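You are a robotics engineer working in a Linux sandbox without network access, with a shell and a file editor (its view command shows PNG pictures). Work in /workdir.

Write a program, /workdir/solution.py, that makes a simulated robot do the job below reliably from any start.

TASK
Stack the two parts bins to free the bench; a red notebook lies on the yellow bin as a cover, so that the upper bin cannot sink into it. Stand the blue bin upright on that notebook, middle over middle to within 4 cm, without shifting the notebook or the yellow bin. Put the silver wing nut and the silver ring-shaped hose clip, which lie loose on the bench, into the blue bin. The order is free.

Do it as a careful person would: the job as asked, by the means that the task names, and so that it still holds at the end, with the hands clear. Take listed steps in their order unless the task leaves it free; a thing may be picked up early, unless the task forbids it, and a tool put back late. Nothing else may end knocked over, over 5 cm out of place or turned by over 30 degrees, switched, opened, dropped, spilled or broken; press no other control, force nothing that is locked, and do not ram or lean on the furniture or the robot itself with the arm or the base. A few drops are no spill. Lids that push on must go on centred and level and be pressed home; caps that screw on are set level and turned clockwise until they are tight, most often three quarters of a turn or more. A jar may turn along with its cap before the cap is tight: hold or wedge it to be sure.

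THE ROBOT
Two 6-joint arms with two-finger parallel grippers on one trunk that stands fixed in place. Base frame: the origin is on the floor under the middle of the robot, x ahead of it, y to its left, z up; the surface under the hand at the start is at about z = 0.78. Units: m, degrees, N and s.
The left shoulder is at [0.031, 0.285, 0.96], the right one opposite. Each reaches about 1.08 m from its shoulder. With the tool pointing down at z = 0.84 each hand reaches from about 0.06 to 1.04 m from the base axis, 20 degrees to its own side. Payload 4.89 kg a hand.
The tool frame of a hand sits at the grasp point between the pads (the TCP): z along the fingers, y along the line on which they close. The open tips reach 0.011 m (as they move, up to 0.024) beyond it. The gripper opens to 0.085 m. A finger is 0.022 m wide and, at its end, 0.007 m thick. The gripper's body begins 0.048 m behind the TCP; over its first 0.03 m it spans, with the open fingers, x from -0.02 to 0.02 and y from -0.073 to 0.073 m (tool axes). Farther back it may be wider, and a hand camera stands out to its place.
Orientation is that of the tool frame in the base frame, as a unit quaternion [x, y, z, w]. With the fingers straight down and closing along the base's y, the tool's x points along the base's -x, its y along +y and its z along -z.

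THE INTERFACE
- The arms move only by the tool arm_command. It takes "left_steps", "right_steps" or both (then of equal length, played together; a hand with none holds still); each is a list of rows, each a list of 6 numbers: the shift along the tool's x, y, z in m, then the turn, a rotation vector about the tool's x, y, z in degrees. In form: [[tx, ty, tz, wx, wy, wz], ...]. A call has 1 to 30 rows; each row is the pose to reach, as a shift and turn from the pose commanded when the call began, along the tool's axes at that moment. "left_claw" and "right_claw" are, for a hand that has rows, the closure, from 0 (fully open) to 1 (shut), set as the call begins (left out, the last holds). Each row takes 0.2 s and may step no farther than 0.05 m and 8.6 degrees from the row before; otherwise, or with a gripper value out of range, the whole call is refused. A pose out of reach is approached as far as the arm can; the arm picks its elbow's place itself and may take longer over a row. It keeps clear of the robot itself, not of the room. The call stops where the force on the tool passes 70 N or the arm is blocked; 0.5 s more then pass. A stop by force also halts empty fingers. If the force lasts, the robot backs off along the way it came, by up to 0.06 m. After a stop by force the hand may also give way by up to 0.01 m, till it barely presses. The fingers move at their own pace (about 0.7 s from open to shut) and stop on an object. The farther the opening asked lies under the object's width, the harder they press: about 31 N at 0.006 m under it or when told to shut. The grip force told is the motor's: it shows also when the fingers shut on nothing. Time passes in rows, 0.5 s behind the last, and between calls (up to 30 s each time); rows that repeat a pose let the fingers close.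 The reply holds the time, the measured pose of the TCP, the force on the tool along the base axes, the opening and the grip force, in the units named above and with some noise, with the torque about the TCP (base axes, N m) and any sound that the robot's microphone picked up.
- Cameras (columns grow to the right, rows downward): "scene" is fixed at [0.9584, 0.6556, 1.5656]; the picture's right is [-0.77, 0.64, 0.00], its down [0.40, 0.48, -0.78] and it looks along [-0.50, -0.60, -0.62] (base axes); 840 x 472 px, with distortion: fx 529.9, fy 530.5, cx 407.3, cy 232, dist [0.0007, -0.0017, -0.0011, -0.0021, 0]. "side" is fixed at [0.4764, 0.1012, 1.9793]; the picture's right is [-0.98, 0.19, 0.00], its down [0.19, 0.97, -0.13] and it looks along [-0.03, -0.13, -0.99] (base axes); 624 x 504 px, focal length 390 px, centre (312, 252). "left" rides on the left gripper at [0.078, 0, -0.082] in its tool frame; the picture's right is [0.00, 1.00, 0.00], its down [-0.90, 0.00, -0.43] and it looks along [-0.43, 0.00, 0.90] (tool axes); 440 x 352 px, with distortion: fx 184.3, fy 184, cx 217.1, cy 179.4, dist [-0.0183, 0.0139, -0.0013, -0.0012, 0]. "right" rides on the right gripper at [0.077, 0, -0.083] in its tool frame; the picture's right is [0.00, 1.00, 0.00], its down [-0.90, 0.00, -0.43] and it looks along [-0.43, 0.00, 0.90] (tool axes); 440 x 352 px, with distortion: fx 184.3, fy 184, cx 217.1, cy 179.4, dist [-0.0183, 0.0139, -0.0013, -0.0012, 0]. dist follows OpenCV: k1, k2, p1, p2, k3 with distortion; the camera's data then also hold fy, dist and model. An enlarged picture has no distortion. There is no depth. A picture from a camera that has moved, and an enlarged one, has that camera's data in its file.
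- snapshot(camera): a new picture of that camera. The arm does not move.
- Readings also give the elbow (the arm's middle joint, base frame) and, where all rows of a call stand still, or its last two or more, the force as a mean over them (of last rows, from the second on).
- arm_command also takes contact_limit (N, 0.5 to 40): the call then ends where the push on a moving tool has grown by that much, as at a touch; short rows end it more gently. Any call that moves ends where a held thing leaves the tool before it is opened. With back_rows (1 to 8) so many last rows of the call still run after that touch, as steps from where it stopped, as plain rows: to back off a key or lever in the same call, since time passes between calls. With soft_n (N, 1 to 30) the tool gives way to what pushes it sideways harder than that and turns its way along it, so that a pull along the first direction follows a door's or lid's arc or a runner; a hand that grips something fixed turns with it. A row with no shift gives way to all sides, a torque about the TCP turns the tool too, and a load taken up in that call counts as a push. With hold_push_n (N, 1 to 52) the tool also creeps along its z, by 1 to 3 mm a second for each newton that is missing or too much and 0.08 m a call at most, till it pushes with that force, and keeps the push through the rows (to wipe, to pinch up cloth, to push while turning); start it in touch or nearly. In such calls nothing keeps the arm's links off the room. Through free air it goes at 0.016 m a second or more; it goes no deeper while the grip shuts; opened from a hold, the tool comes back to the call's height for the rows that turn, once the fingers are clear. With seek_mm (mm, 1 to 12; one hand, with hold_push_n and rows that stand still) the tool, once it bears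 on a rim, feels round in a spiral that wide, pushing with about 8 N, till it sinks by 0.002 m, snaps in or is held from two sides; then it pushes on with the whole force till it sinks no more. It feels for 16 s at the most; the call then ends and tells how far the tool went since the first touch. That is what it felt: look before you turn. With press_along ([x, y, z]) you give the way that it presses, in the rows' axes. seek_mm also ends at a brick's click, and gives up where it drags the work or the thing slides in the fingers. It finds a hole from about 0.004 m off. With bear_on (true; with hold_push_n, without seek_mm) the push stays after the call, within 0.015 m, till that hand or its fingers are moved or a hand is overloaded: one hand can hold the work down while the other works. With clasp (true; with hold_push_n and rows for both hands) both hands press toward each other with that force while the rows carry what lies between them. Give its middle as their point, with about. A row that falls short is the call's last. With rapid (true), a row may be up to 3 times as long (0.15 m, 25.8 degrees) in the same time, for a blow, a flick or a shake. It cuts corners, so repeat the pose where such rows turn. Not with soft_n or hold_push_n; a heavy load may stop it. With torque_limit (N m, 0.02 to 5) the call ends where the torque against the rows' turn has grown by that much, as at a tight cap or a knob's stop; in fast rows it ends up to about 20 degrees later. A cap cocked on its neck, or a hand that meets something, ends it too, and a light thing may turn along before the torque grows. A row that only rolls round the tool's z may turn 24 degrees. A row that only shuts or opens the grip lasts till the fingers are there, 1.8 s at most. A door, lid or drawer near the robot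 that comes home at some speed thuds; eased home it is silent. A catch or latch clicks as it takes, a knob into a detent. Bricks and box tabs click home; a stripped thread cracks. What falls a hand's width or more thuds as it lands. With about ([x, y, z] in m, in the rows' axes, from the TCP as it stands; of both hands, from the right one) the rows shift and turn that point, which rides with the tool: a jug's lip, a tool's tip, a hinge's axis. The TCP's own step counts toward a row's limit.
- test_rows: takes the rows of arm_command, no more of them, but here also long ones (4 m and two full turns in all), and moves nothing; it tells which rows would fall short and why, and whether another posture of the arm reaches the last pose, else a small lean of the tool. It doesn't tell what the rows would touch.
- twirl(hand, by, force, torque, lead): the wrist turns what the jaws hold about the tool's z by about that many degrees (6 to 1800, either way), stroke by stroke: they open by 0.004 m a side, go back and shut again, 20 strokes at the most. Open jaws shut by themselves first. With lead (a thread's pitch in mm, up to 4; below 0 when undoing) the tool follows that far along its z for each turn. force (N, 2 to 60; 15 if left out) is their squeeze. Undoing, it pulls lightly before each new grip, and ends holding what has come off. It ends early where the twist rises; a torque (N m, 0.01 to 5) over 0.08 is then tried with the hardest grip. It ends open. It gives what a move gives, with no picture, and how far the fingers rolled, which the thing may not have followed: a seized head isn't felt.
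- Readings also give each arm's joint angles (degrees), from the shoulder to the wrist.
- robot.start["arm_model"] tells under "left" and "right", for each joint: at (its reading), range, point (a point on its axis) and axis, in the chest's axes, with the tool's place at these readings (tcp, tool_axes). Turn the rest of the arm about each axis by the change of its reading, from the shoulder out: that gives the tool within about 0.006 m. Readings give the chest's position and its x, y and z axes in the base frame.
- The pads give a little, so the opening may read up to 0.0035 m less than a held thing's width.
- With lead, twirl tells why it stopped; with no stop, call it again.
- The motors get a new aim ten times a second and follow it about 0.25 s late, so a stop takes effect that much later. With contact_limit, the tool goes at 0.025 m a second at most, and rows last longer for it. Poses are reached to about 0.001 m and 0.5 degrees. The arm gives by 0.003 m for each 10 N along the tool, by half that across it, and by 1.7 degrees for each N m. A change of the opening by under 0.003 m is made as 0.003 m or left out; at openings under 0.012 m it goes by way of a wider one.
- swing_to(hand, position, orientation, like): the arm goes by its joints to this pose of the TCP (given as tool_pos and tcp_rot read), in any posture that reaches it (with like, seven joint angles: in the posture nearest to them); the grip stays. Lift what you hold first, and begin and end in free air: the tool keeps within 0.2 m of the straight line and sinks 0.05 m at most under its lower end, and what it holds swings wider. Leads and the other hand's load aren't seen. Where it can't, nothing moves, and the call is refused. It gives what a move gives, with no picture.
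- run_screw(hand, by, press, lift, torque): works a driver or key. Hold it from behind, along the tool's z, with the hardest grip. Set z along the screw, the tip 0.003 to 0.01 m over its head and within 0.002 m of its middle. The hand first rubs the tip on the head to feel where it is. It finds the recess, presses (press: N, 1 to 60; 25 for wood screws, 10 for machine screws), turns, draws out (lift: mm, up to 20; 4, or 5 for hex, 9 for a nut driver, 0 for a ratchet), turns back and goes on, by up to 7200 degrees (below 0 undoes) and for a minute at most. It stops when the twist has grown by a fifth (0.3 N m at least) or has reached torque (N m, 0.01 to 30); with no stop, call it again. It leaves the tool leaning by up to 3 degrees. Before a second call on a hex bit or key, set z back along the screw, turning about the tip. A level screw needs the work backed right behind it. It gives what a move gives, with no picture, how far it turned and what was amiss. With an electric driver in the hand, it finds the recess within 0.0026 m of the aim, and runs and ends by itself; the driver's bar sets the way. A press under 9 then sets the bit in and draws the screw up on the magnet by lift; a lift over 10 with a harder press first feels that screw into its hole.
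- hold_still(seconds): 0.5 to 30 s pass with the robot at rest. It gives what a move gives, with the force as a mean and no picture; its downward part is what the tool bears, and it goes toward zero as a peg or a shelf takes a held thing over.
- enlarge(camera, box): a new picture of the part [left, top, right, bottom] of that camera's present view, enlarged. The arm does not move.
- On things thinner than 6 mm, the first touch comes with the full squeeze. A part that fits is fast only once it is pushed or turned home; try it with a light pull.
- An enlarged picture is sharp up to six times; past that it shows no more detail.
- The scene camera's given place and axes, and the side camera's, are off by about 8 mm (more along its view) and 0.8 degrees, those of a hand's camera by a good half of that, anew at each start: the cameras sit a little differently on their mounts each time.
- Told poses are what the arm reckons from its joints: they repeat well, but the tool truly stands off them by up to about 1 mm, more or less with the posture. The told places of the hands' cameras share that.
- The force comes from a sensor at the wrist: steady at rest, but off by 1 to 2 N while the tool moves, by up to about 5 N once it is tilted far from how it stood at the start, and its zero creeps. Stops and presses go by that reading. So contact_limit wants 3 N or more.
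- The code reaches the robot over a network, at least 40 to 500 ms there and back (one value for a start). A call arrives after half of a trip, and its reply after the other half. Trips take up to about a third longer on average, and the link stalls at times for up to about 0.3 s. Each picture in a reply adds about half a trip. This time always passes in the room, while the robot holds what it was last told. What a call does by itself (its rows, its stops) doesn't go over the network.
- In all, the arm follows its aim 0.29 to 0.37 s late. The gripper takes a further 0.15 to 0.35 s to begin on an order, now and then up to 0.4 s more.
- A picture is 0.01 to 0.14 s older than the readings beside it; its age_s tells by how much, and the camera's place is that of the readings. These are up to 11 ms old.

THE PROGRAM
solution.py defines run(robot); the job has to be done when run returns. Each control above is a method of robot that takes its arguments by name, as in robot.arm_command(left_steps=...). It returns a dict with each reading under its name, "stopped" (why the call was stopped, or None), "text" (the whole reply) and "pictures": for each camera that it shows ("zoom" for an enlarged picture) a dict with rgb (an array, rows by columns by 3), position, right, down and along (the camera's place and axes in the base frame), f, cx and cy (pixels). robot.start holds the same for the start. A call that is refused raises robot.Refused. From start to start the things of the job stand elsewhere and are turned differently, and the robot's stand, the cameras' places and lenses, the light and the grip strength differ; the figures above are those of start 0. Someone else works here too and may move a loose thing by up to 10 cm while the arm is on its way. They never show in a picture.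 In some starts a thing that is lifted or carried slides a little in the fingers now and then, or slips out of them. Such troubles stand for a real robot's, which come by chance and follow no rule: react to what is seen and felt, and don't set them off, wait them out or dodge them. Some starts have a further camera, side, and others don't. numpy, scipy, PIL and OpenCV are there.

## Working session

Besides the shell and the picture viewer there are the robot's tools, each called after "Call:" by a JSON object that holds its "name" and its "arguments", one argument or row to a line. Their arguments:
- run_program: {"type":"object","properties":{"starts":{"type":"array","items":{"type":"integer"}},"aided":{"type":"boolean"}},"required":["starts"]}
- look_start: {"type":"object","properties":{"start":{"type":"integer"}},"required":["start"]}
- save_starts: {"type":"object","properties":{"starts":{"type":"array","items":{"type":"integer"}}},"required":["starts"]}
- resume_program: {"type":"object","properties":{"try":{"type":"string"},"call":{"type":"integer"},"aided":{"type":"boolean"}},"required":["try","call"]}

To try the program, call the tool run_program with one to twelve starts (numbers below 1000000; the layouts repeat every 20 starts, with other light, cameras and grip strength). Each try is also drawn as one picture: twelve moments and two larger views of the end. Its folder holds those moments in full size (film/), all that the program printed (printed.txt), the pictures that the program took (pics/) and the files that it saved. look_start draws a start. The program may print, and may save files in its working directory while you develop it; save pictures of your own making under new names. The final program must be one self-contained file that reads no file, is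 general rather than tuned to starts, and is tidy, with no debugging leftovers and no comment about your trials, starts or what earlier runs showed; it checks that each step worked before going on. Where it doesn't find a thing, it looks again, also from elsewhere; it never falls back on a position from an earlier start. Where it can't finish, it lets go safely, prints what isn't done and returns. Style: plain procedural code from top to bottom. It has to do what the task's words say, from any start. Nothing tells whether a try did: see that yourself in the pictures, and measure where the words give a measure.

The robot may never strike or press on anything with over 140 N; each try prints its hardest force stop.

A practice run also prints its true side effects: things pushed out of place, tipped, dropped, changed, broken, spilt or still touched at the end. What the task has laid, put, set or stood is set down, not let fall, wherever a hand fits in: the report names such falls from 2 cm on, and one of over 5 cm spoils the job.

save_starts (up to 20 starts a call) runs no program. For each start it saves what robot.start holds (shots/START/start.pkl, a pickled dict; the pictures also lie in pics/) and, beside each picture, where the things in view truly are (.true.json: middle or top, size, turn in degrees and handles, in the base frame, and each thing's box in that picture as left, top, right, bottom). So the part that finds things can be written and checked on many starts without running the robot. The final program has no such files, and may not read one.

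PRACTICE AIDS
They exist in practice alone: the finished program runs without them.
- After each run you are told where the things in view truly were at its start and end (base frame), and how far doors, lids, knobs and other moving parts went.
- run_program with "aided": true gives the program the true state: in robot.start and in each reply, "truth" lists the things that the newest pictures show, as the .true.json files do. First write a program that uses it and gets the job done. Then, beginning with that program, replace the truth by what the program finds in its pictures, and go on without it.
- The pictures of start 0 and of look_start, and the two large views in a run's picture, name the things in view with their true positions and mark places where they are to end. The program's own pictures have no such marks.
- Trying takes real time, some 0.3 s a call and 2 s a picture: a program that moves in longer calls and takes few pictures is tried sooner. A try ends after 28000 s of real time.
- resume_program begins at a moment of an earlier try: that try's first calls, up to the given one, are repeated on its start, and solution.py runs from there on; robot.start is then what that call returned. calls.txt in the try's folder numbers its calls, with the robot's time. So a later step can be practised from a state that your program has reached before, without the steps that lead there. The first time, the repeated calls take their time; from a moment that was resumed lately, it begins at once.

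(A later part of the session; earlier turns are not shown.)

View /workdir/dev/sc1.png

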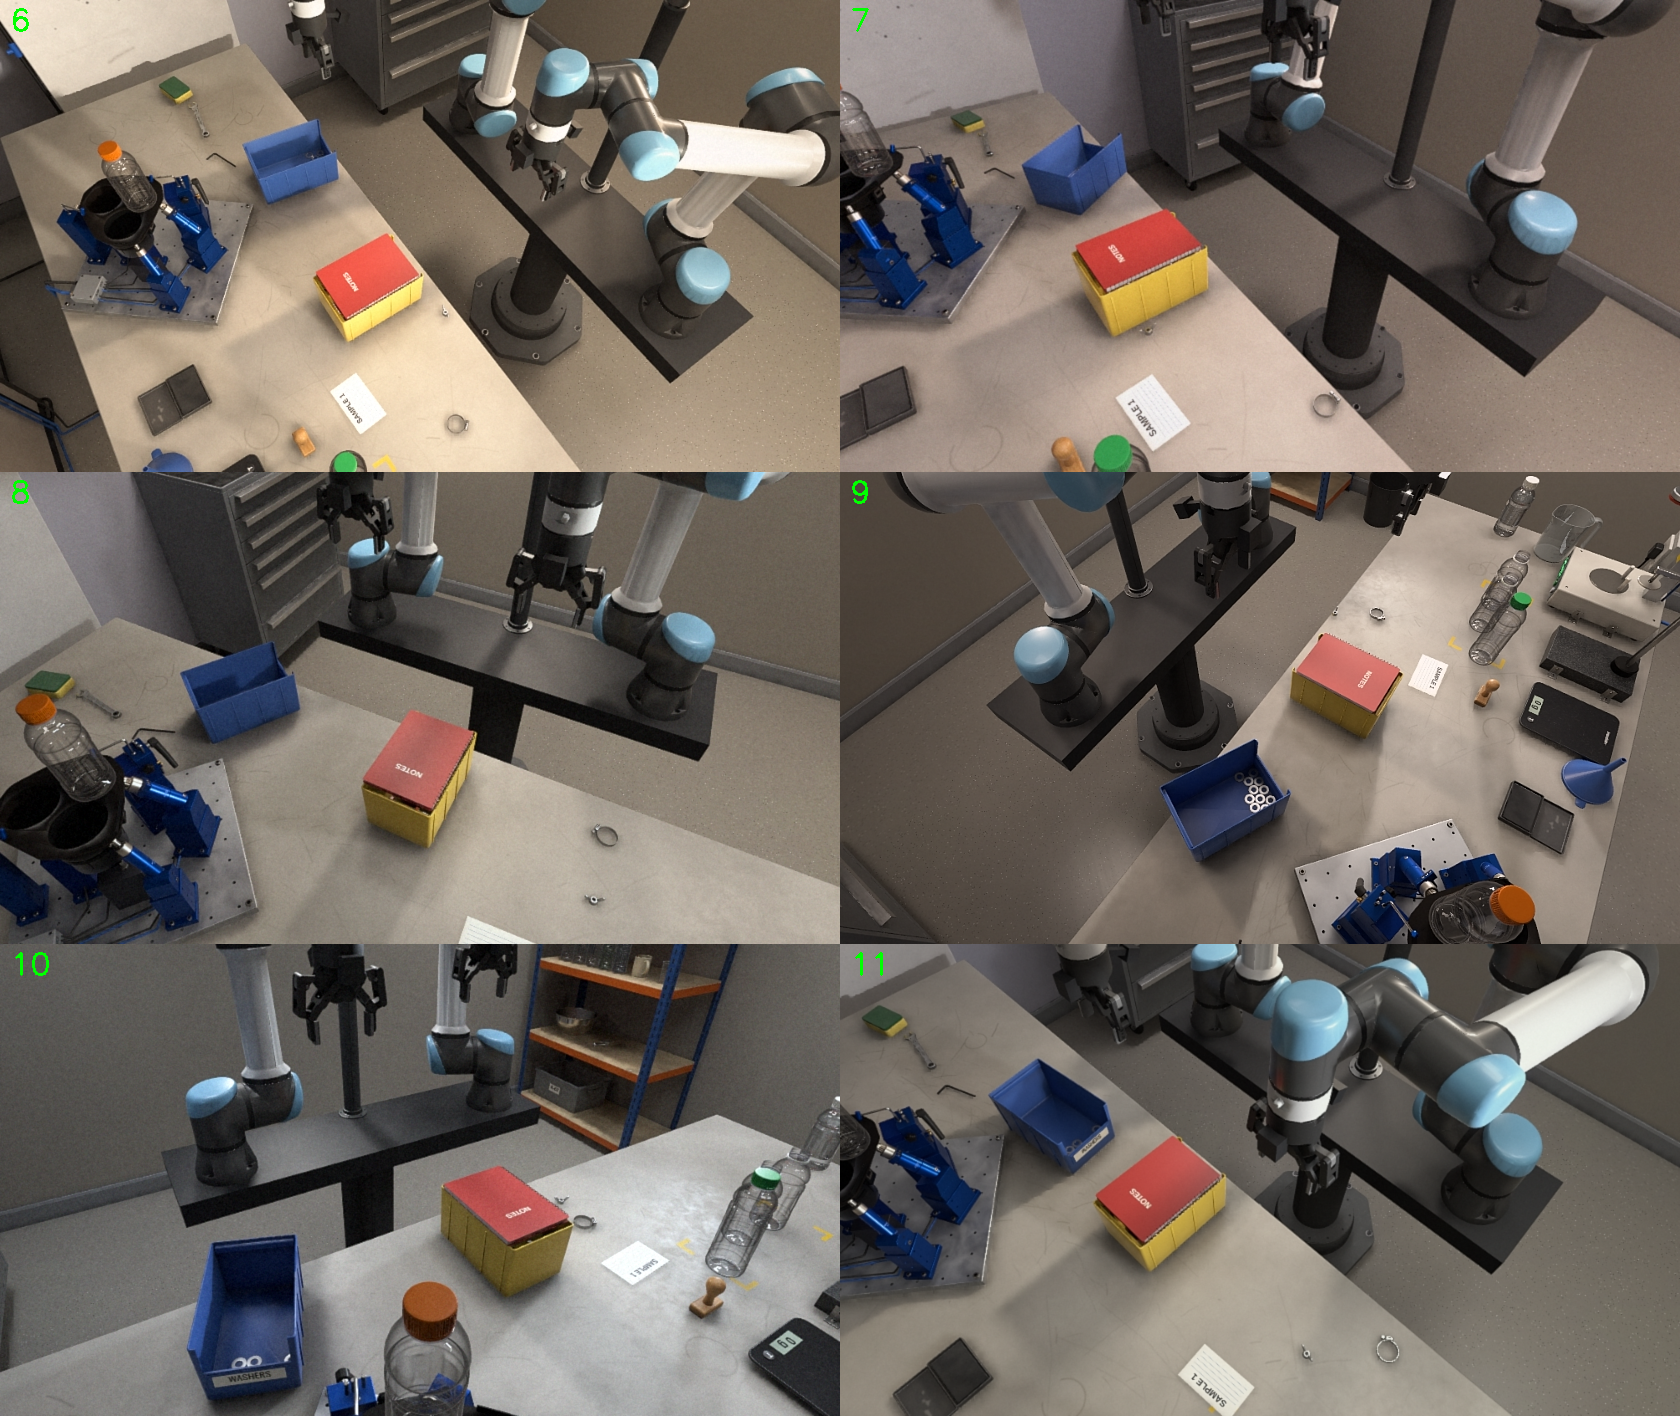

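View /workdir/dev/sc2.png

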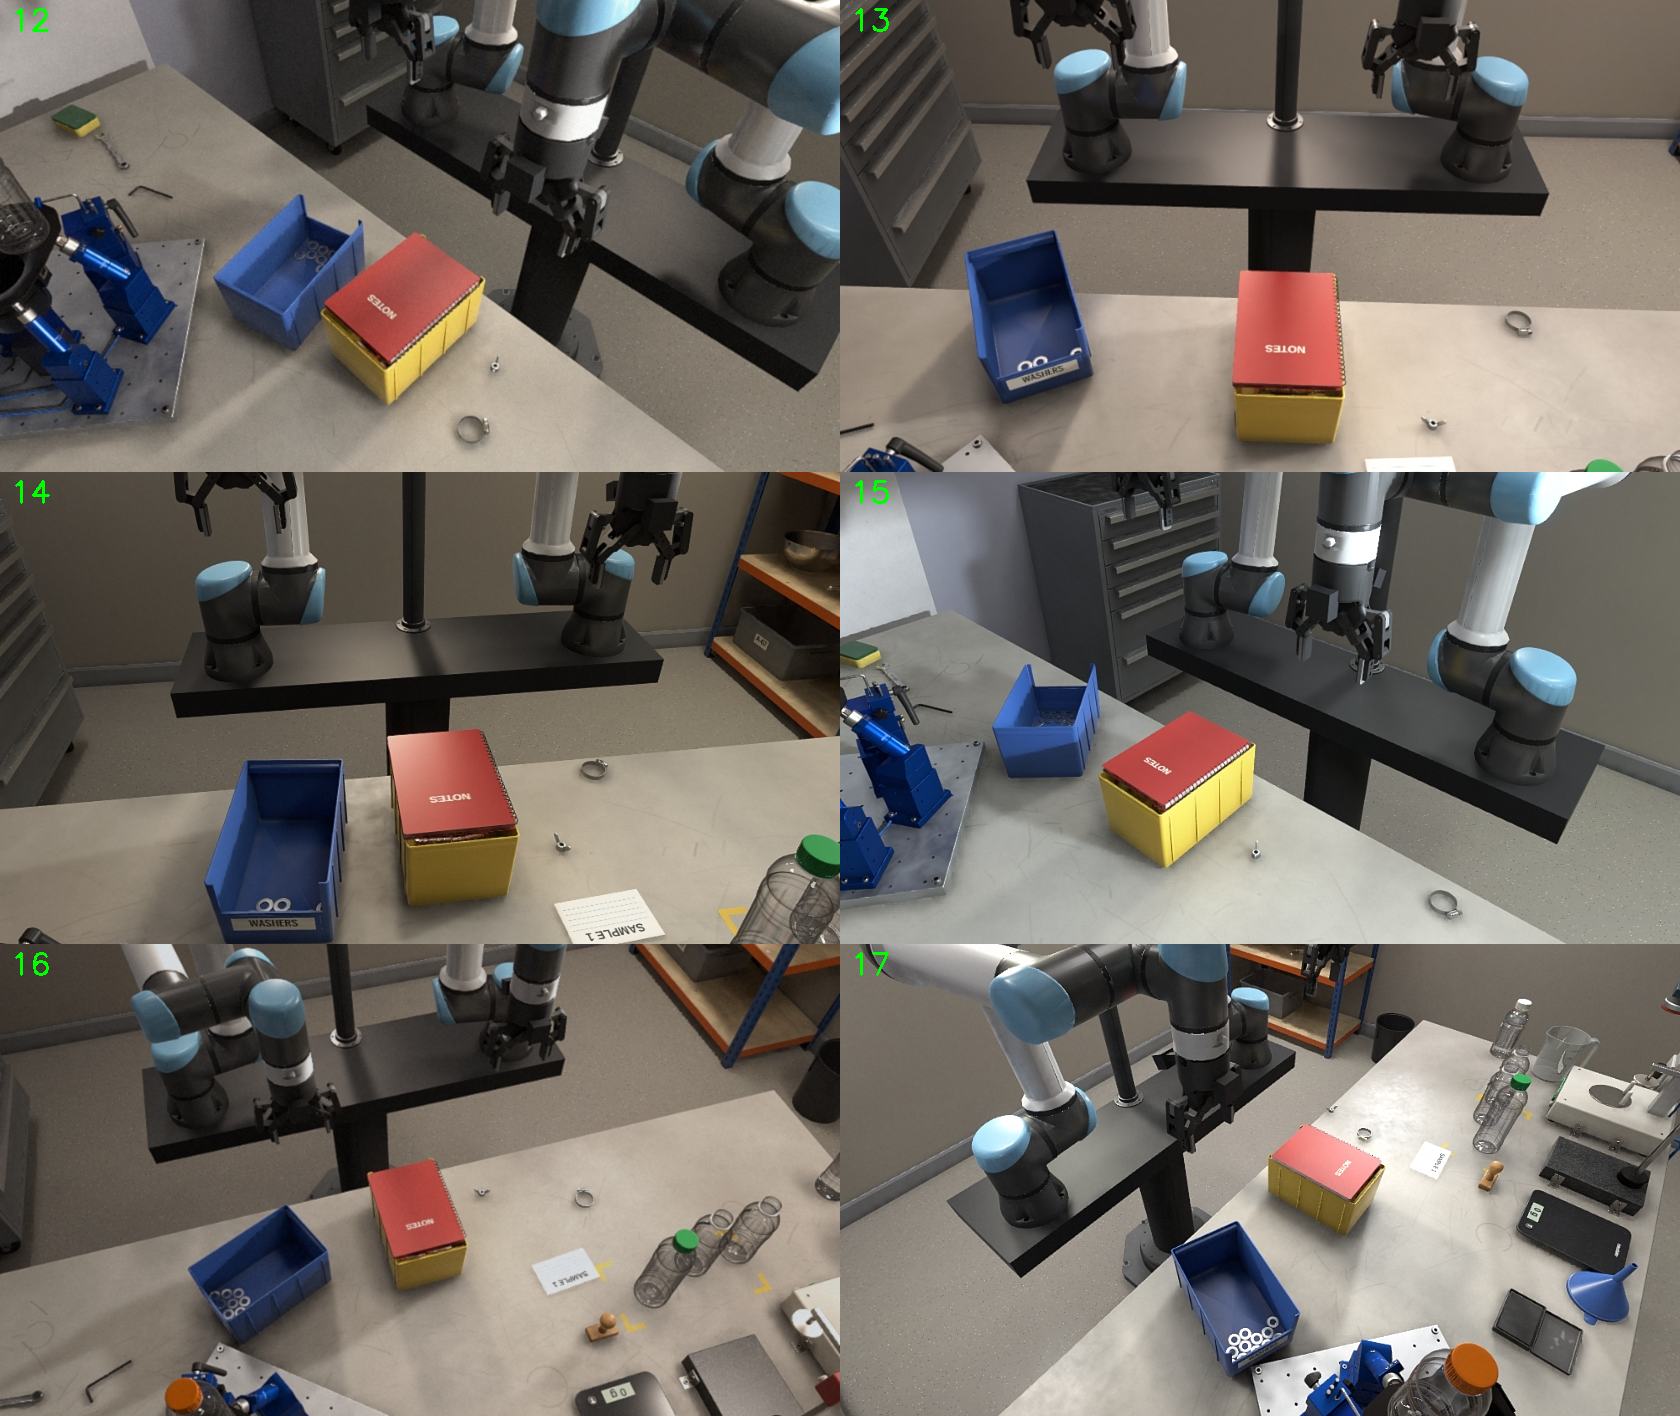

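```bash
cd /workdir; cat > dev/base.py <<'E'
import numpy as np, cv2, pickle
from scipy.spatial.transform import Rotation as Rot
S = {}
def note(r):
    S.update({k: v for k, v in r.items() if k != 'pictures'})
    return r
def pose(hand):
    return np.array(S[hand + '_tool_pos'], float), Rot.from_quat(S[hand + '_tcp_rot'])
def down(yaw, tilt=0.0, roll=0.0):
    """yaw: direction (deg) of the tool's x (camera side)"""
    return Rot.from_euler('z', yaw - 180, degrees=True) * Rot.from_quat([0, 1, 0, 0]) * Rot.from_euler('yx', [tilt, roll], degrees=True)
def rows_to(hand, p, R, step=0.04, turn=7.5, n=None):
    p0, R0 = pose(hand)
    d = R0.inv().apply(np.array(p) - p0); w = (R0.inv() * R).as_rotvec(degrees=True)
    n = n or max(1, int(np.ceil(max(np.linalg.norm(d) / step, np.linalg.norm(w) / turn))))
    return [list(np.r_[d, w] * (i + 1) / n) for i in range(n)]
def move(robot, hand, p, R, step=0.04, turn=7.5, claw=None, **kw):
    while True:
        rows = rows_to(hand, p, R, step, turn)
        a = {hand + '_steps': rows[:30]}
        if claw is not None: a[hand + '_claw'] = claw
        r = note(robot.arm_command(**a, **kw))
        if len(rows) <= 30 or r['stopped']: return r
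def proj(c, P):
    d = np.array(P, float) - c['position']
    z = d @ c['along']
    return np.array([c['cx'] + c['f'] * (d @ c['right']) / z, c['cy'] + c.get('fy', c['f']) * (d @ c['down']) / z])
E
cat dev/base.py > solution.py; cat >> solution.py <<'E'
def run(robot):
    note(robot.start)
    T = {t['name']: t for t in robot.start['truth']}
    print(T.keys())
    nut = np.array(T['wing nut']['centre']); clip = np.array(T['hose clip']['centre']); b = np.array(T['bin of washers']['centre'])
    def zoom(cam, P, half):
        c = robot.snapshot(camera=cam)['pictures'][cam]
        u, v = proj(c, P)
        r = robot.enlarge(camera=cam, box=[int(u - half), int(v - half), int(u + half), int(v + half)])
        z = r['pictures']['zoom']
        print(r['text']); print(cam, {k: (x.shape if k == 'rgb' else x) for k, x in z.items()})
    r = move(robot, 'left', clip + [0, 0, 0.10], down(180))
    print(r['text'], list(r['pictures']))
    zoom('left', clip, 40)
    r = move(robot, 'left', nut + [0, 0, 0.10], down(180))
    zoom('left', nut, 40)
    r = move(robot, 'right', b + [0, 0, 0.22], down(180))
    zoom('right', b, 130)
    move(robot, 'left', [0.5, 0.25, 1.1], down(180))
    move(robot, 'left', [0.55, 0.1, 1.15], down(180))
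    move(robot, 'right', [0.55, -0.2, 1.2], down(-90, -50))
    zoom('right', [0.55, 0.1, 1.25], 120)
    move(robot, 'left', [0.55, 0.1, 1.15], down(90))
    zoom('right', [0.55, 0.1, 1.25], 120)
    move(robot, 'left', [0.55, 0.1, 1.15], down(90), claw=0.65)
    robot.hold_still(seconds=1)
    zoom('right', [0.55, 0.1, 1.25], 120)
E
```

```text
(no output)
```

Call:
{"name": "run_program", "arguments": {
  "starts": [0],
  "aided": true
}}

```text
start 0: the program crashed; ended at 17 s after 14 calls; force stops 0; side effects: none; picture: runs/002_start0/film.png
truly, at the start (base frame, m): bin of washers middle [0.615, -0.291, 0.842], turned -125.0 degrees; notebook middle [0.63, 0.05, 0.911], turned -90.0 degrees; wing nut middle [0.493, 0.428, 0.79], turned -142.0 degrees; hose clip middle [0.555, 0.26, 0.786], turned -25.0 degrees; washer middle [0.546, -0.255, 0.785], turned 24.0 degrees; washer middle [0.56, -0.232, 0.785], turned 31.0 degrees; washer middle [0.571, -0.254, 0.785], turned 171.0 degrees; washer middle [0.536, -0.233, 0.785], turned -63.0 degrees; washer middle [0.522, -0.253, 0.785], turned 106.0 degrees; washer middle [0.585, -0.235, 0.785], turned -72.0 degrees; washer middle [0.532, -0.275, 0.785], turned -156.0 degrees; washer middle [0.553, -0.209, 0.785], turned 65.0 degrees; washer middle [0.577, -0.211, 0.785], turned -176.0 degrees; washer middle [0.507, -0.274, 0.785], turned -20.0 degrees; washer middle [0.531, -0.3, 0.785], turned 0.0 degrees; washer middle [0.567, -0.189, 0.785], turned -139.0 degrees
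truly, at the end (base frame, m): bin of washers middle [0.615, -0.291, 0.842], turned -125.0 degrees; notebook middle [0.63, 0.05, 0.911], turned -90.0 degrees; wing nut middle [0.493, 0.428, 0.79], turned -142.0 degrees; hose clip middle [0.555, 0.26, 0.786], turned -25.0 degrees; bin of fixture bolts middle [0.63, 0.05, 0.842], turned -90.0 degrees; bolt middle [0.53, 0.089, 0.793], turned 90.0 degrees; bolt middle [0.53, 0.029, 0.793], turned 90.0 degrees; bolt middle [0.702, 0.029, 0.793], turned -90.0 degrees; washer middle [0.553, -0.209, 0.785], turned 65.0 degrees; washer middle [0.567, -0.189, 0.785], turned -139.0 degrees; washer middle [0.577, -0.211, 0.785], turned -176.0 degrees; washer middle [0.56, -0.232, 0.785], turned 31.0 degrees; washer middle [0.536, -0.233, 0.785], turned -63.0 degrees; washer middle [0.585, -0.235, 0.785], turned -72.0 degrees; washer middle [0.546, -0.255, 0.785], turned 24.0 degrees; washer middle [0.571, -0.254, 0.785], turned 171.0 degrees
se clip', 'washer'])
t: 2.8
left_tool_pos: [0.5547, 0.2603, 0.886]
left_tcp_rot: [0.0, 1.0, 0.0, -0.001]
left_force: [0.1, -0.2, 0.4]
left_torque: [0.03, 0.01, 0.03]
left_grip_width: 0.0851
left_finger_force: 0.1
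left_joint angles: [2.9, 13.2, 0.0, 115.6, 128.6, 90.0, 2.9]
left_elbow: [0.1572, 0.4081, 1.374]
right_tool_pos: [0.5523, -0.247, 1.1649]
right_tcp_rot: [0.0, 1.0, 0.0, 0.0]
right_force: [0.5, 0.1, 0.0]
right_torque: [-0.01, 0.07, -0.01]
right_grip_width: 0.0851
right_finger_force: 0.0
right_joint angles: [4.5, 1.8, 0.0, 85.0, 86.8, 90.0, 4.5]
right_elbow: [0.072, -0.4121, 1.3848]
left joints allow a turn about the tool's z of: [170.0, -170.0]
chest position: [-0.0, 0.0002, 0.9601]
chest axes: [[1.0, 0.0, 0.0001], [0.0, 1.0, 0.0001], [-0.0001, -0.0001, 1.0]] []
4.37 times; it has an f, cx and cy of its own
left {'position': array([0.4775, 0.2609, 0.968 ]), 'right': array([2.e-04, 1.e+00, 7.e-04]), 'down': array([ 9.028e-01, -5.000e-04,  4.299e-01]), 'along': array([ 4.299e-01,  5.000e-04, -9.028e-01]), 'f': 805.4, 'cx': 224.6, 'cy': 211.9, 'age_s': 0.041, 'rgb': (351, 440, 3)}
4.37 times; it has an f, cx and cy of its own
left {'position': array([0.4156, 0.4281, 0.972 ]), 'right': array([1.e-04, 1.e+00, 2.e-04]), 'down': array([ 9.029e-01, -2.000e-04,  4.298e-01]), 'along': array([ 4.298e-01,  1.000e-04, -9.029e-01]), 'f': 805.4, 'cx': 220.3, 'cy': 211.9, 'age_s': 0.035, 'rgb': (351, 440, 3)}
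1.34 times; it has an f, cx and cy of its own
right {'position': array([ 0.538 , -0.2901,  1.1436]), 'right': array([3.e-04, 1.e+00, 7.e-04]), 'down': array([ 9.028e-01, -5.000e-04,  4.302e-01]), 'along': array([ 4.302e-01,  5.000e-04, -9.028e-01]), 'f': 246.9, 'cx': 220.9, 'cy': 223.7, 'age_s': 0.046, 'rgb': (351, 440, 3)}
Traceback (most recent call last):
  File "solution.py", line 49, in run
    zoom('right', [0.55, 0.1, 1.25], 120)
    ~~~~^^^^^^^^^^^^^^^^^^^^^^^^^^^^^^^^^
  File "solution.py", line 36, in zoom
    r = robot.enlarge(camera=cam, box=[int(u - half), int(v - half), int(u + half), int(v + half)])
Refused: 374 is not a number from 0 to 352
```

```bash
cd /workdir; ls runs/002_start0 runs/002_start0/pics; cat runs/002_start0/calls.txt | cut -c1-200; cat > dev/mont.py <<'E'
import cv2,sys,numpy as np
out,cols,scale=sys.argv[1],int(sys.argv[2]),float(sys.argv[3])
ims=[]
for f in sys.argv[4:]:
    im=cv2.imread(f); im=cv2.resize(im,None,fx=scale,fy=scale,interpolation=cv2.INTER_CUBIC if scale>1 else cv2.INTER_AREA)
    cv2.putText(im,f.split('/')[-1][:-4],(4,14),0,0.45,(0,255,0),1); ims.append(im)
h=max(i.shape[0] for i in ims); w=max(i.shape[1] for i in ims)
rows=(len(ims)+cols-1)//cols
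M=np.zeros((rows*h,cols*w,3),np.uint8)
for k,im in enumerate(ims): M[k//cols*h:k//cols*h+im.shape[0],k%cols*w:k%cols*w+im.shape[1]]=im
cv2.imwrite(out,M)
E
python3 dev/mont.py dev/m.png 3 1.3 $(ls runs/002_start0/pics/*.png | grep -v 000_ | head -6)
```

```text
runs/002_start0:
calls.txt
film
film.png
pics
printed.txt
solution.py

runs/002_start0/pics:
000_left.json
000_left.png
000_right.json
000_right.png
000_scene.json
000_scene.png
000_side.json
000_side.png
002_left.json
002_left.png
003_zoom.json
003_zoom.png
006_left.json
006_left.png
007_zoom.json
007_zoom.png
009_right.json
009_right.png
010_zoom.json
010_zoom.png
015_right.json
015_right.png
1 2.8 s arm_command
2 3.0 s snapshot
3 3.3 s enlarge
4 5.2 s arm_command
5 5.3 s snapshot
6 5.6 s enlarge
7 7.3 s arm_command
8 7.5 s snapshot
9 7.7 s enlarge
10 10.0 s arm_command
11 12.7 s arm_command
12 16.4 s arm_command
13 16.5 s snapshot
```

View /workdir/dev/m.png

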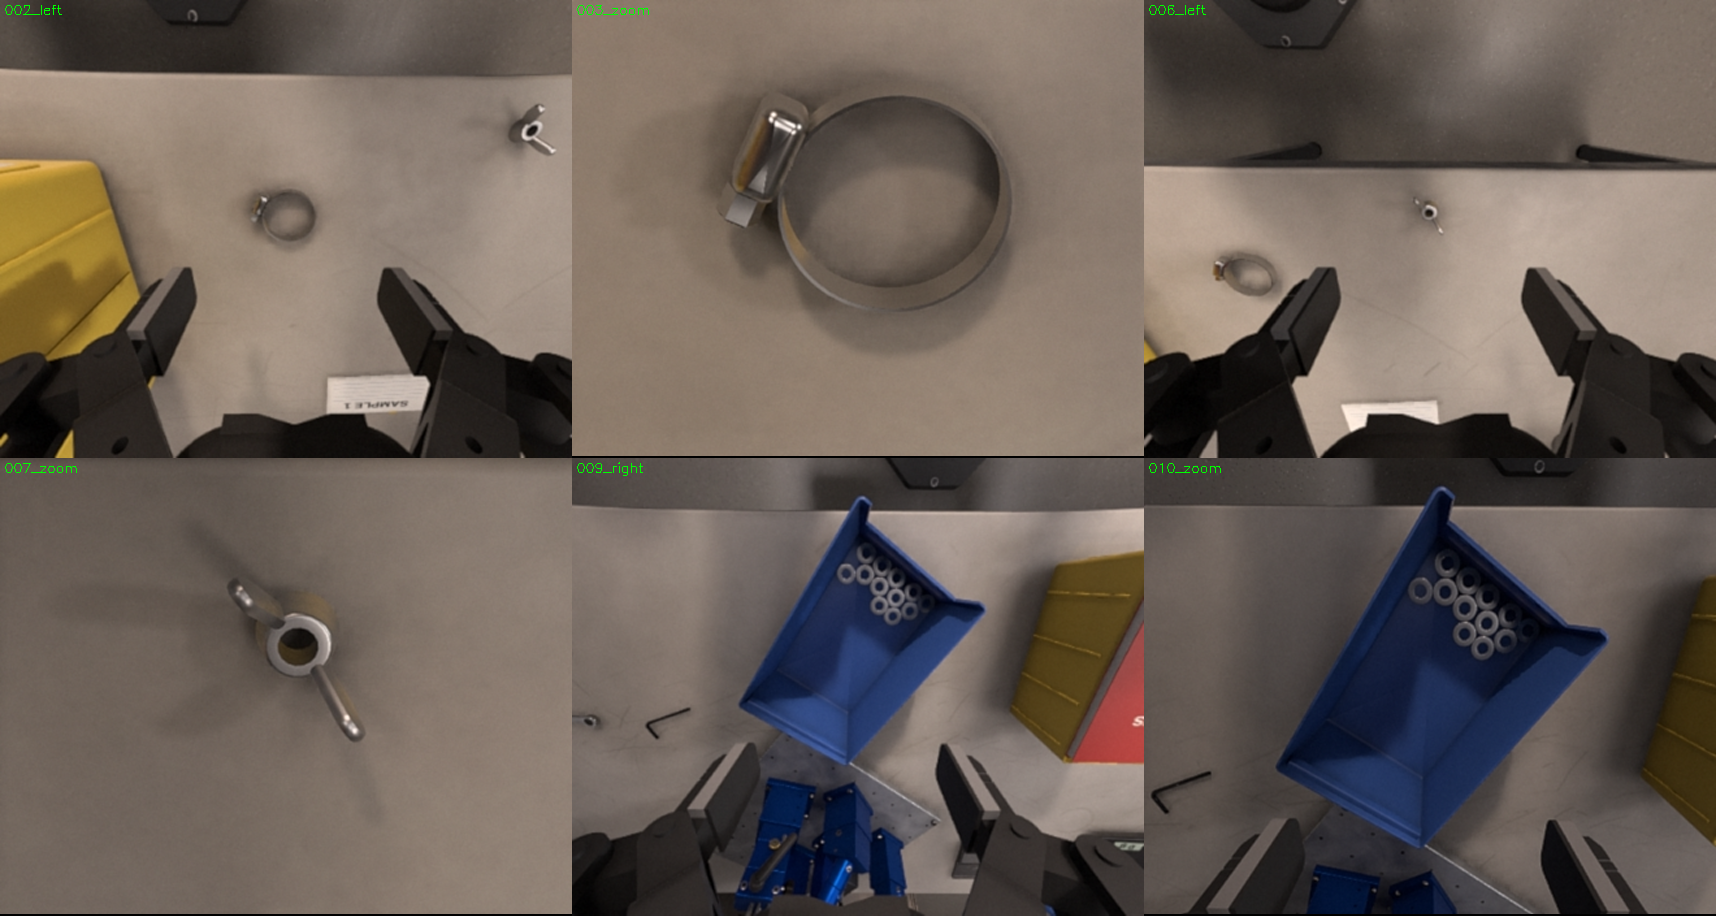

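```bash
cd /workdir; cat dev/base.py > solution.py; cat >> solution.py <<'E'
def run(robot):
    note(robot.start)
    T = {t['name']: t for t in robot.start['truth']}
    b = np.array(T['bin of washers']['centre'])
    def zoom(cam, P, half):
        c = robot.snapshot(camera=cam)['pictures'][cam]
        H, W = c['rgb'].shape[:2]
        u, v = proj(c, P)
        u = np.clip(u, half, W - half); v = np.clip(v, half, H - half)
        r = robot.enlarge(camera=cam, box=[int(u - half), int(v - half), int(u + half), int(v + half)])
        print(pose('left')[0])
    c = robot.start['pictures']['scene']; print(c['position'])
    P = [0.75, 0.0, 1.1]
    move(robot, 'right', [0.45, -0.45, 1.2], down(180))
    for yaw, claw in ((180, 0), (180, 0.6), (180, 1), (90, 0.0)):
        move(robot, 'left', P, down(yaw), claw=claw)
        robot.hold_still(seconds=1)
        zoom('scene', np.array(P) + [0, 0, 0.09], 130)
    move(robot, 'left', [0.5, 0.3, 1.2], down(180))
    zoom('scene', b, 85)
    zoom('scene', T['notebook']['centre'] + np.array([0, 0, -0.05]), 100)
    move(robot, 'right', b + [0, 0, 0.2], down(180))
    zoom('right', b, 130)
    move(robot, 'right', b + [0, 0, 0.2], down(90))
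    zoom('right', b, 130)
E
```

```text
(no output)
```

Call:
{"name": "run_program", "arguments": {
  "starts": [14],
  "aided": true
}}

```text
start 14: the program ran to its end; ended at 28 s after 28 calls; force stops 0; side effects: none; picture: runs/003_start14/film.png
truly, at the start (base frame, m): bin of washers middle [0.665, -0.286, 0.842], turned 83.0 degrees; notebook middle [0.63, -0.05, 0.911], turned -90.0 degrees; wing nut middle [0.667, 0.127, 0.79], turned 21.0 degrees; hose clip middle [0.5, 0.25, 0.786], turned -155.0 degrees; bottle cap middle [0.9, 0.297, 1.0], turned -60.0 degrees; bolt middle [0.551, -0.011, 0.793], turned -90.0 degrees; bolt middle [0.638, -0.011, 0.793], turned -90.0 degrees
truly, at the end (base frame, m): bin of washers middle [0.665, -0.286, 0.842], turned 83.0 degrees; notebook middle [0.63, -0.05, 0.911], turned -90.0 degrees; wing nut middle [0.667, 0.127, 0.79], turned 21.0 degrees; hose clip middle [0.5, 0.25, 0.786], turned -155.0 degrees; washer middle [0.721, -0.297, 0.785], turned 20.0 degrees; washer middle [0.719, -0.321, 0.785], turned 136.0 degrees; washer middle [0.743, -0.285, 0.785], turned -127.0 degrees; washer middle [0.741, -0.312, 0.785], turned -120.0 degrees; washer middle [0.735, -0.238, 0.785], turned -151.0 degrees; washer middle [0.746, -0.26, 0.785], turned 53.0 degrees; washer middle [0.736, -0.338, 0.785], turned 33.0 degrees; washer middle [0.762, -0.299, 0.785], turned 146.0 degrees; washer middle [0.765, -0.275, 0.785], turned -46.0 degrees; washer middle [0.759, -0.329, 0.785], turned -87.0 degrees; washer middle [0.768, -0.249, 0.785], turned -171.0 degrees; washer middle [0.756, -0.353, 0.785], turned 70.0 degrees
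[ 1.2648 -0.1864  1.4779]
[7.4960e-01 3.0000e-04 1.1001e+00]
[ 7.5040e-01 -5.0000e-04  1.0994e+00]
[7.4950e-01 6.0000e-04 1.1005e+00]
[7.502e-01 1.000e-04 1.100e+00]
[0.5011 0.3002 1.2   ]
[0.5011 0.3002 1.2   ]
[0.5012 0.3004 1.2   ]
[0.5011 0.3003 1.2   ]
```

```bash
cd /workdir; python3 dev/mont.py dev/m.png 4 0.9 $(ls runs/003_start14/pics/*zoom.png); for f in runs/003_start14/pics/*zoom.json; do cat $f; echo; done; python3 -c "
import cv2,glob
for f in sorted(glob.glob('runs/003_start14/pics/*zoom.png')): print(f,cv2.imread(f).shape)"
```

```text
{"position": [1.2648, -0.1864, 1.4779], "right": [0.1413, 0.99, 0.0], "down": [0.5565, -0.0794, -0.8271], "along": [-0.8188, 0.1169, -0.5621], "f": 1075.1, "cx": 220.9, "cy": 350.0, "age_s": 0.116}
{"position": [1.2648, -0.1864, 1.4779], "right": [0.1413, 0.99, 0.0], "down": [0.5565, -0.0794, -0.8271], "along": [-0.8188, 0.1169, -0.5621], "f": 1075.1, "cx": 220.9, "cy": 350.0, "age_s": 0.104}
{"position": [1.2648, -0.1864, 1.4779], "right": [0.1413, 0.99, 0.0], "down": [0.5565, -0.0794, -0.8271], "along": [-0.8188, 0.1169, -0.5621], "f": 1075.1, "cx": 220.9, "cy": 350.0, "age_s": 0.081}
{"position": [1.2648, -0.1864, 1.4779], "right": [0.1413, 0.99, 0.0], "down": [0.5565, -0.0794, -0.8271], "along": [-0.8188, 0.1169, -0.5621], "f": 1075.1, "cx": 220.9, "cy": 350.0, "age_s": 0.069}
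{"position": [1.2648, -0.1864, 1.4779], "right": [0.1413, 0.99, 0.0], "down": [0.5565, -0.0794, -0.8271], "along": [-0.8188, 0.1169, -0.5621], "f": 1644.0, "cx": 779.9, "cy": -153.5, "age_s": 0.103}
{"position": [1.2648, -0.1864, 1.4779], "right": [0.1413, 0.99, 0.0], "down": [0.5565, -0.0794, -0.8271], "along": [-0.8188, 0.1169, -0.5621], "f": 1395.8, "cx": 349.0, "cy": 7.0, "age_s": 0.123}
{"position": [0.5882, -0.2859, 1.1234], "right": [-0.0012, 1.0, 0.0007], "down": [0.9027, 0.0008, 0.4302], "along": [0.4302, 0.0012, -0.9027], "f": 246.9, "cx": 220.9, "cy": 219.7, "age_s": 0.027}
{"position": [0.6651, -0.2087, 1.1236], "right": [1.0, 0.0004, -0.0006], "down": [0.0006, -0.9026, 0.4303], "along": [-0.0004, -0.4303, -0.9026], "f": 246.9, "cx": 219.5, "cy": 219.7, "age_s": 0.021}
runs/003_start14/pics/006_zoom.png (475, 840, 3)
runs/003_start14/pics/010_zoom.png (475, 840, 3)
runs/003_start14/pics/014_zoom.png (475, 840, 3)
runs/003_start14/pics/019_zoom.png (475, 840, 3)
runs/003_start14/pics/022_zoom.png (475, 840, 3)
runs/003_start14/pics/024_zoom.png (475, 840, 3)
runs/003_start14/pics/027_zoom.png (351, 440, 3)
runs/003_start14/pics/031_zoom.png (351, 440, 3)
```

View /workdir/dev/m.png

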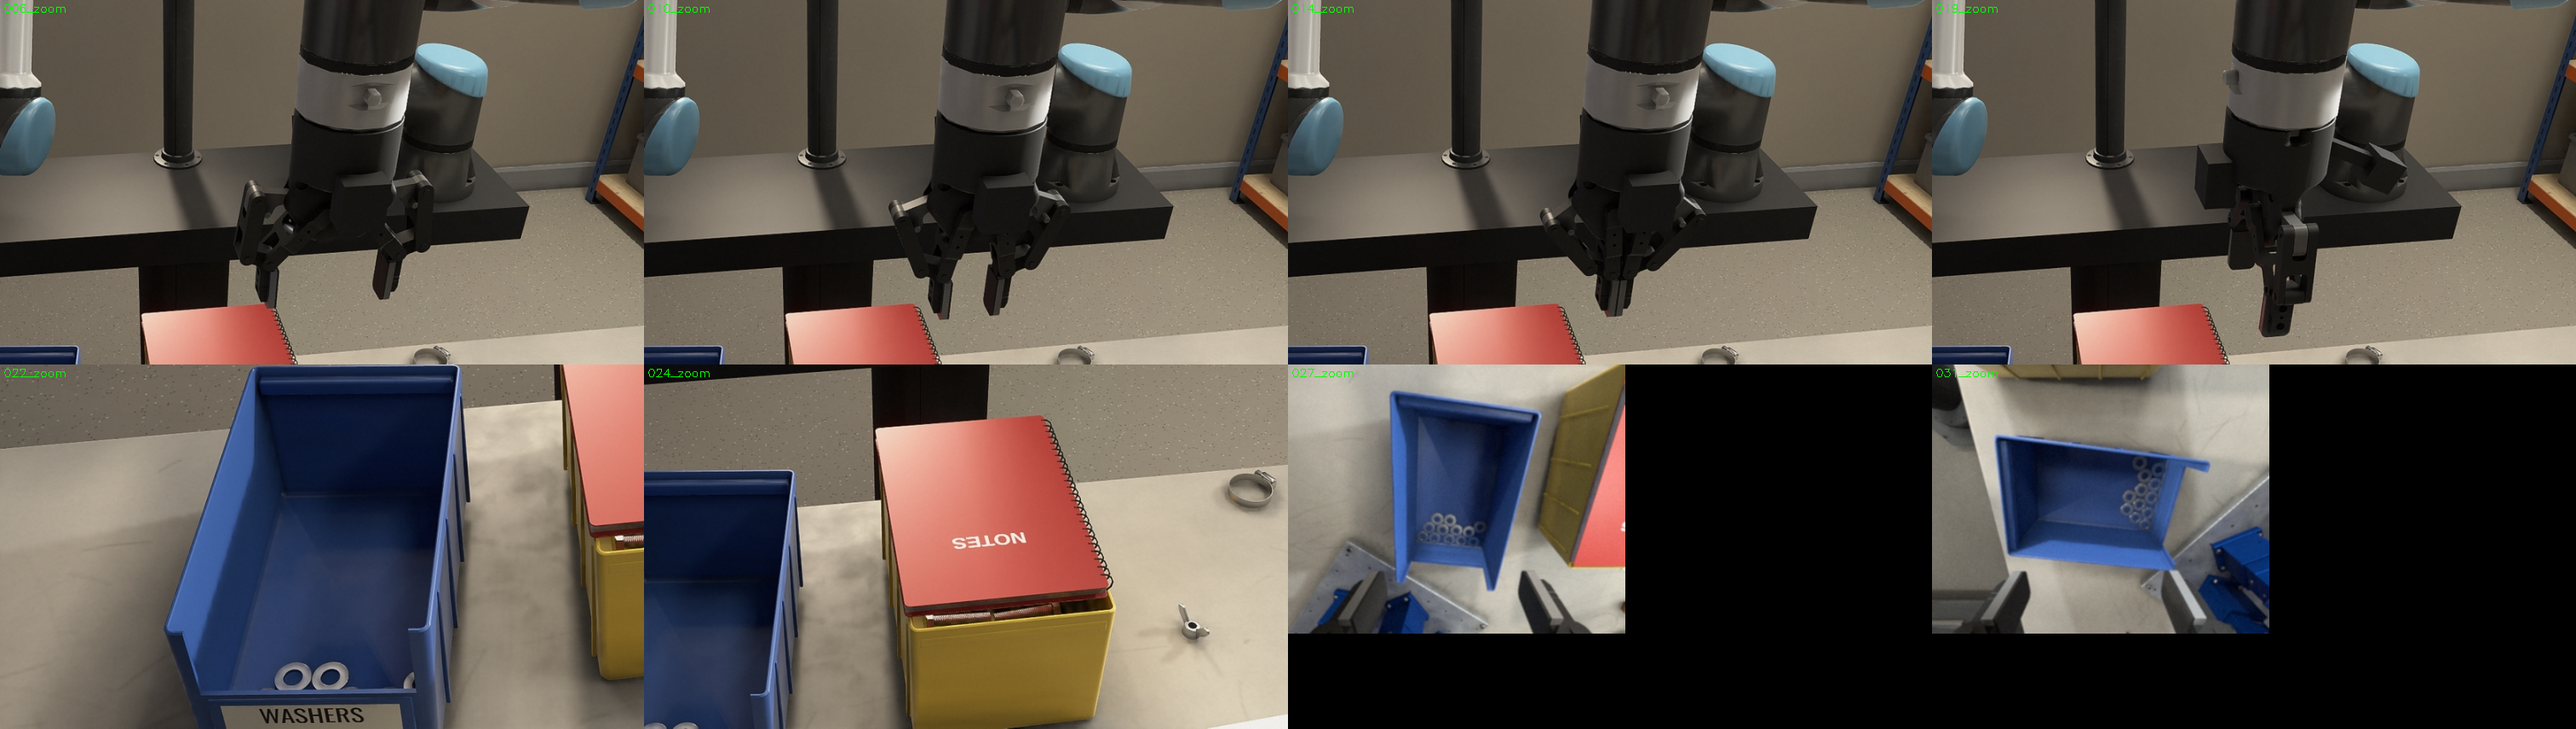

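```bash
cd /workdir; cat > dev/rect.py <<'E'
import cv2,json,numpy as np
def load(f):
    c=json.load(open(f[:-4]+'.json')); c={k:(np.array(v) if isinstance(v,list) else v) for k,v in c.items()}
    c['rgb']=cv2.imread(f)[:,:,::-1].copy(); return c
def proj(c,P):
    d=np.asarray(P,float)-c['position']; z=d@c['along']
    return np.stack([c['cx']+c['f']*(d@c['right'])/z,c['cy']+c.get('fy',c['f'])*(d@c['down'])/z],-1)
if __name__=='__main__':
    out=[]
    for n in ('006','010','014','019'):
        c=load(f'runs/003_start14/pics/{n}_zoom.png')
        ys,zs=np.meshgrid(np.arange(-0.12,0.12,0.0005),np.arange(0.22,-0.04,-0.0005))
        uv=proj(c,np.stack([ys*0+0.75,ys,zs+1.1],-1)).astype(np.float32)
        im=cv2.remap(c['rgb'],uv[...,0],uv[...,1],cv2.INTER_LINEAR)
        im=(255*(im/255.)**0.55).astype(np.uint8)
        for k in range(0,520,40): cv2.line(im,(0,k),(480,k),(0,200,0),1); cv2.putText(im,'%d'%(220-k/2),(0,k+12),0,0.4,(255,255,0))
        for k in range(0,480,40): cv2.line(im,(k,0),(k,520),(0,200,0),1); cv2.putText(im,'%d'%(k/2-120),(k,515),0,0.4,(255,255,0))
        out.append(im)
    cv2.imwrite('dev/m.png',np.hstack(out)[:,:,::-1])
E
python3 dev/rect.py
```

```text
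(no output)
```

View /workdir/dev/m.png

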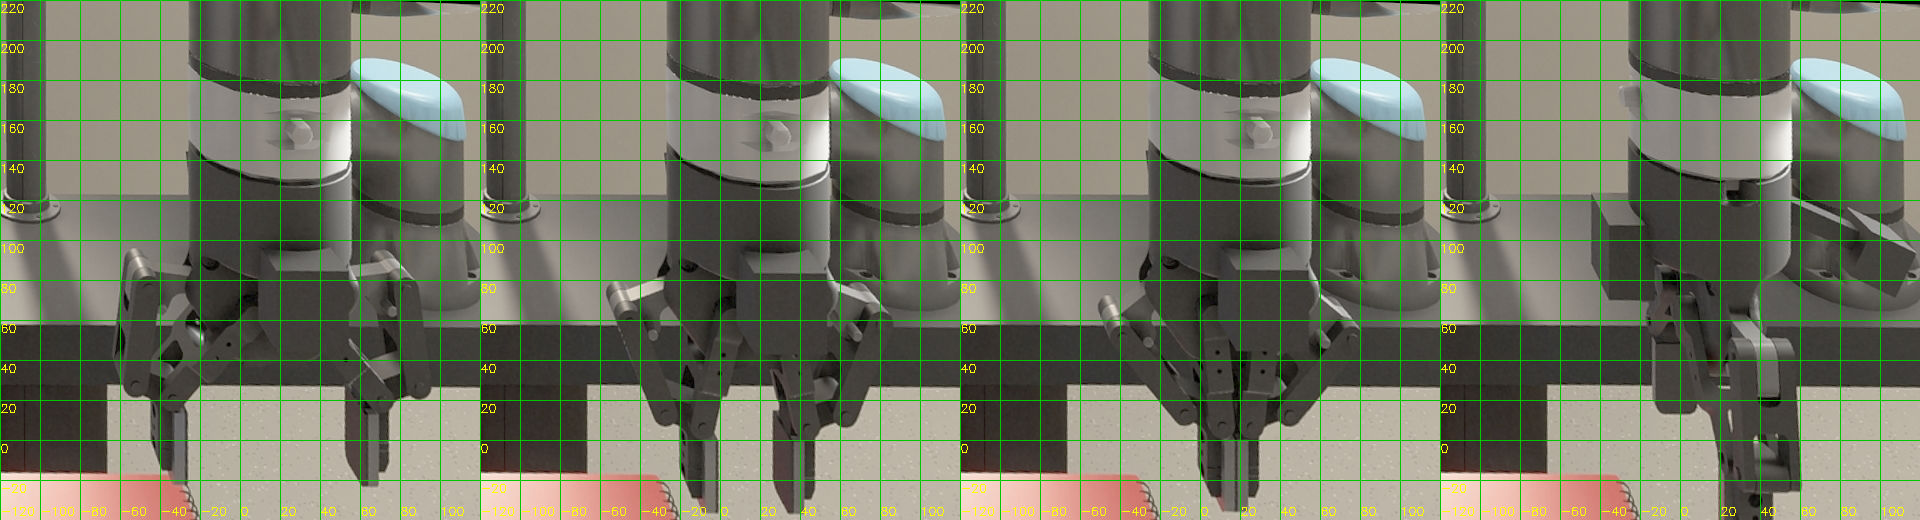

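```bash
cd /workdir; cat dev/base.py > solution.py; cat >> solution.py <<'E'
def run(robot):
    note(robot.start)
    H = 'right'
    def binpose():
        r = robot.snapshot(camera='scene')
        t = [t for t in r['truth'] if t['name'] == 'bin of washers'][0]
        y = np.radians(t['yaw'])
        return np.array(t['centre']), np.array([np.cos(y), np.sin(y), 0]), np.array([-np.sin(y), np.cos(y), 0]), t
    def st(tag, r):
        print(tag, r['stopped'], np.round(pose(H)[0], 4), S[H + '_force'], S[H + '_torque'], S[H + '_grip_width'], S[H + '_finger_force'])
    b, ex, ey, t = binpose()
    up = np.array([0, 0, 1.])
    back = np.degrees(np.arctan2(ey[1], ey[0]))
    for c in (0.2, 0.4, 0.5, 0.6, 0.7, 0.8, 0.9, 1.0):
        r = move(robot, H, b + 0.2 * up, down(back), claw=c); r = note(robot.hold_still(seconds=0.6)); print(c, S[H + '_grip_width'])
    for c in (1.0, 0.8, 0.45):
        b, ex, ey, t = binpose()
        P = b - 0.03 * ey
        move(robot, H, P + 0.2 * up, down(back), claw=c)
        move(robot, H, [*P[:2], 0.87], down(back))
        r = move(robot, H, [*P[:2], 0.80], down(back), contact_limit=4)
        st('down %.2f' % c, r)
        P = pose(H)[0] + 0.008 * up
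        move(robot, H, P, down(back))
        print('  before', np.round((binpose()[0] - P) @ ex, 4), binpose()[3]['yaw'])
        for s in (0.02, -0.02, 0.0):
            r = move(robot, H, P + s * ex, down(back), step=0.004)
            b2 = binpose()
            print('  shift', s, 'bin rel tool', np.round((b2[0] - pose(H)[0]) @ ex, 4), b2[3]['yaw'], S[H + '_force'])
        move(robot, H, P + 0.2 * up, down(back))
    b, ex, ey, t = binpose()
    P = b - 0.073 * ex
    move(robot, H, P + 0.15 * up, down(back), claw=0.5)
    r = move(robot, H, [*P[:2], 0.885], down(back)); st('at wall', r)
    r = note(robot.hold_still(seconds=1)); st('still', r)
    r = move(robot, H, [*P[:2], 0.885], down(back), claw=1.0); st('shut', r)
    r = note(robot.hold_still(seconds=1)); st('still', r)
    b2 = binpose(); print(b2[3], (b2[0] - pose(H)[0]) @ ex)
    robot.snapshot(camera=H)
    r = move(robot, H, [*P[:2], 0.93], down(back), step=0.015); st('lift', r)
    r = note(robot.hold_still(seconds=1)); st('still', r)
    b2 = binpose(); print(b2[3], (b2[0] - pose(H)[0]) @ ex, S[H + '_tcp_rot'], down(back).as_quat())
    robot.snapshot(camera=H)
    r = note(robot.hold_still(seconds=5)); st('still', r)
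    b2 = binpose(); print(b2[3])
    r = move(robot, H, [*P[:2], 0.87], down(back), contact_limit=4); st('set', r); print(r['text'])
    b2 = binpose(); print(b2[3])
    r = move(robot, H, *pose(H), claw=0.5); st('open', r)
    r = move(robot, H, P + 0.15 * up, down(back))
    b2 = binpose(); print(b2[3])
E
```

```text
(no output)
```

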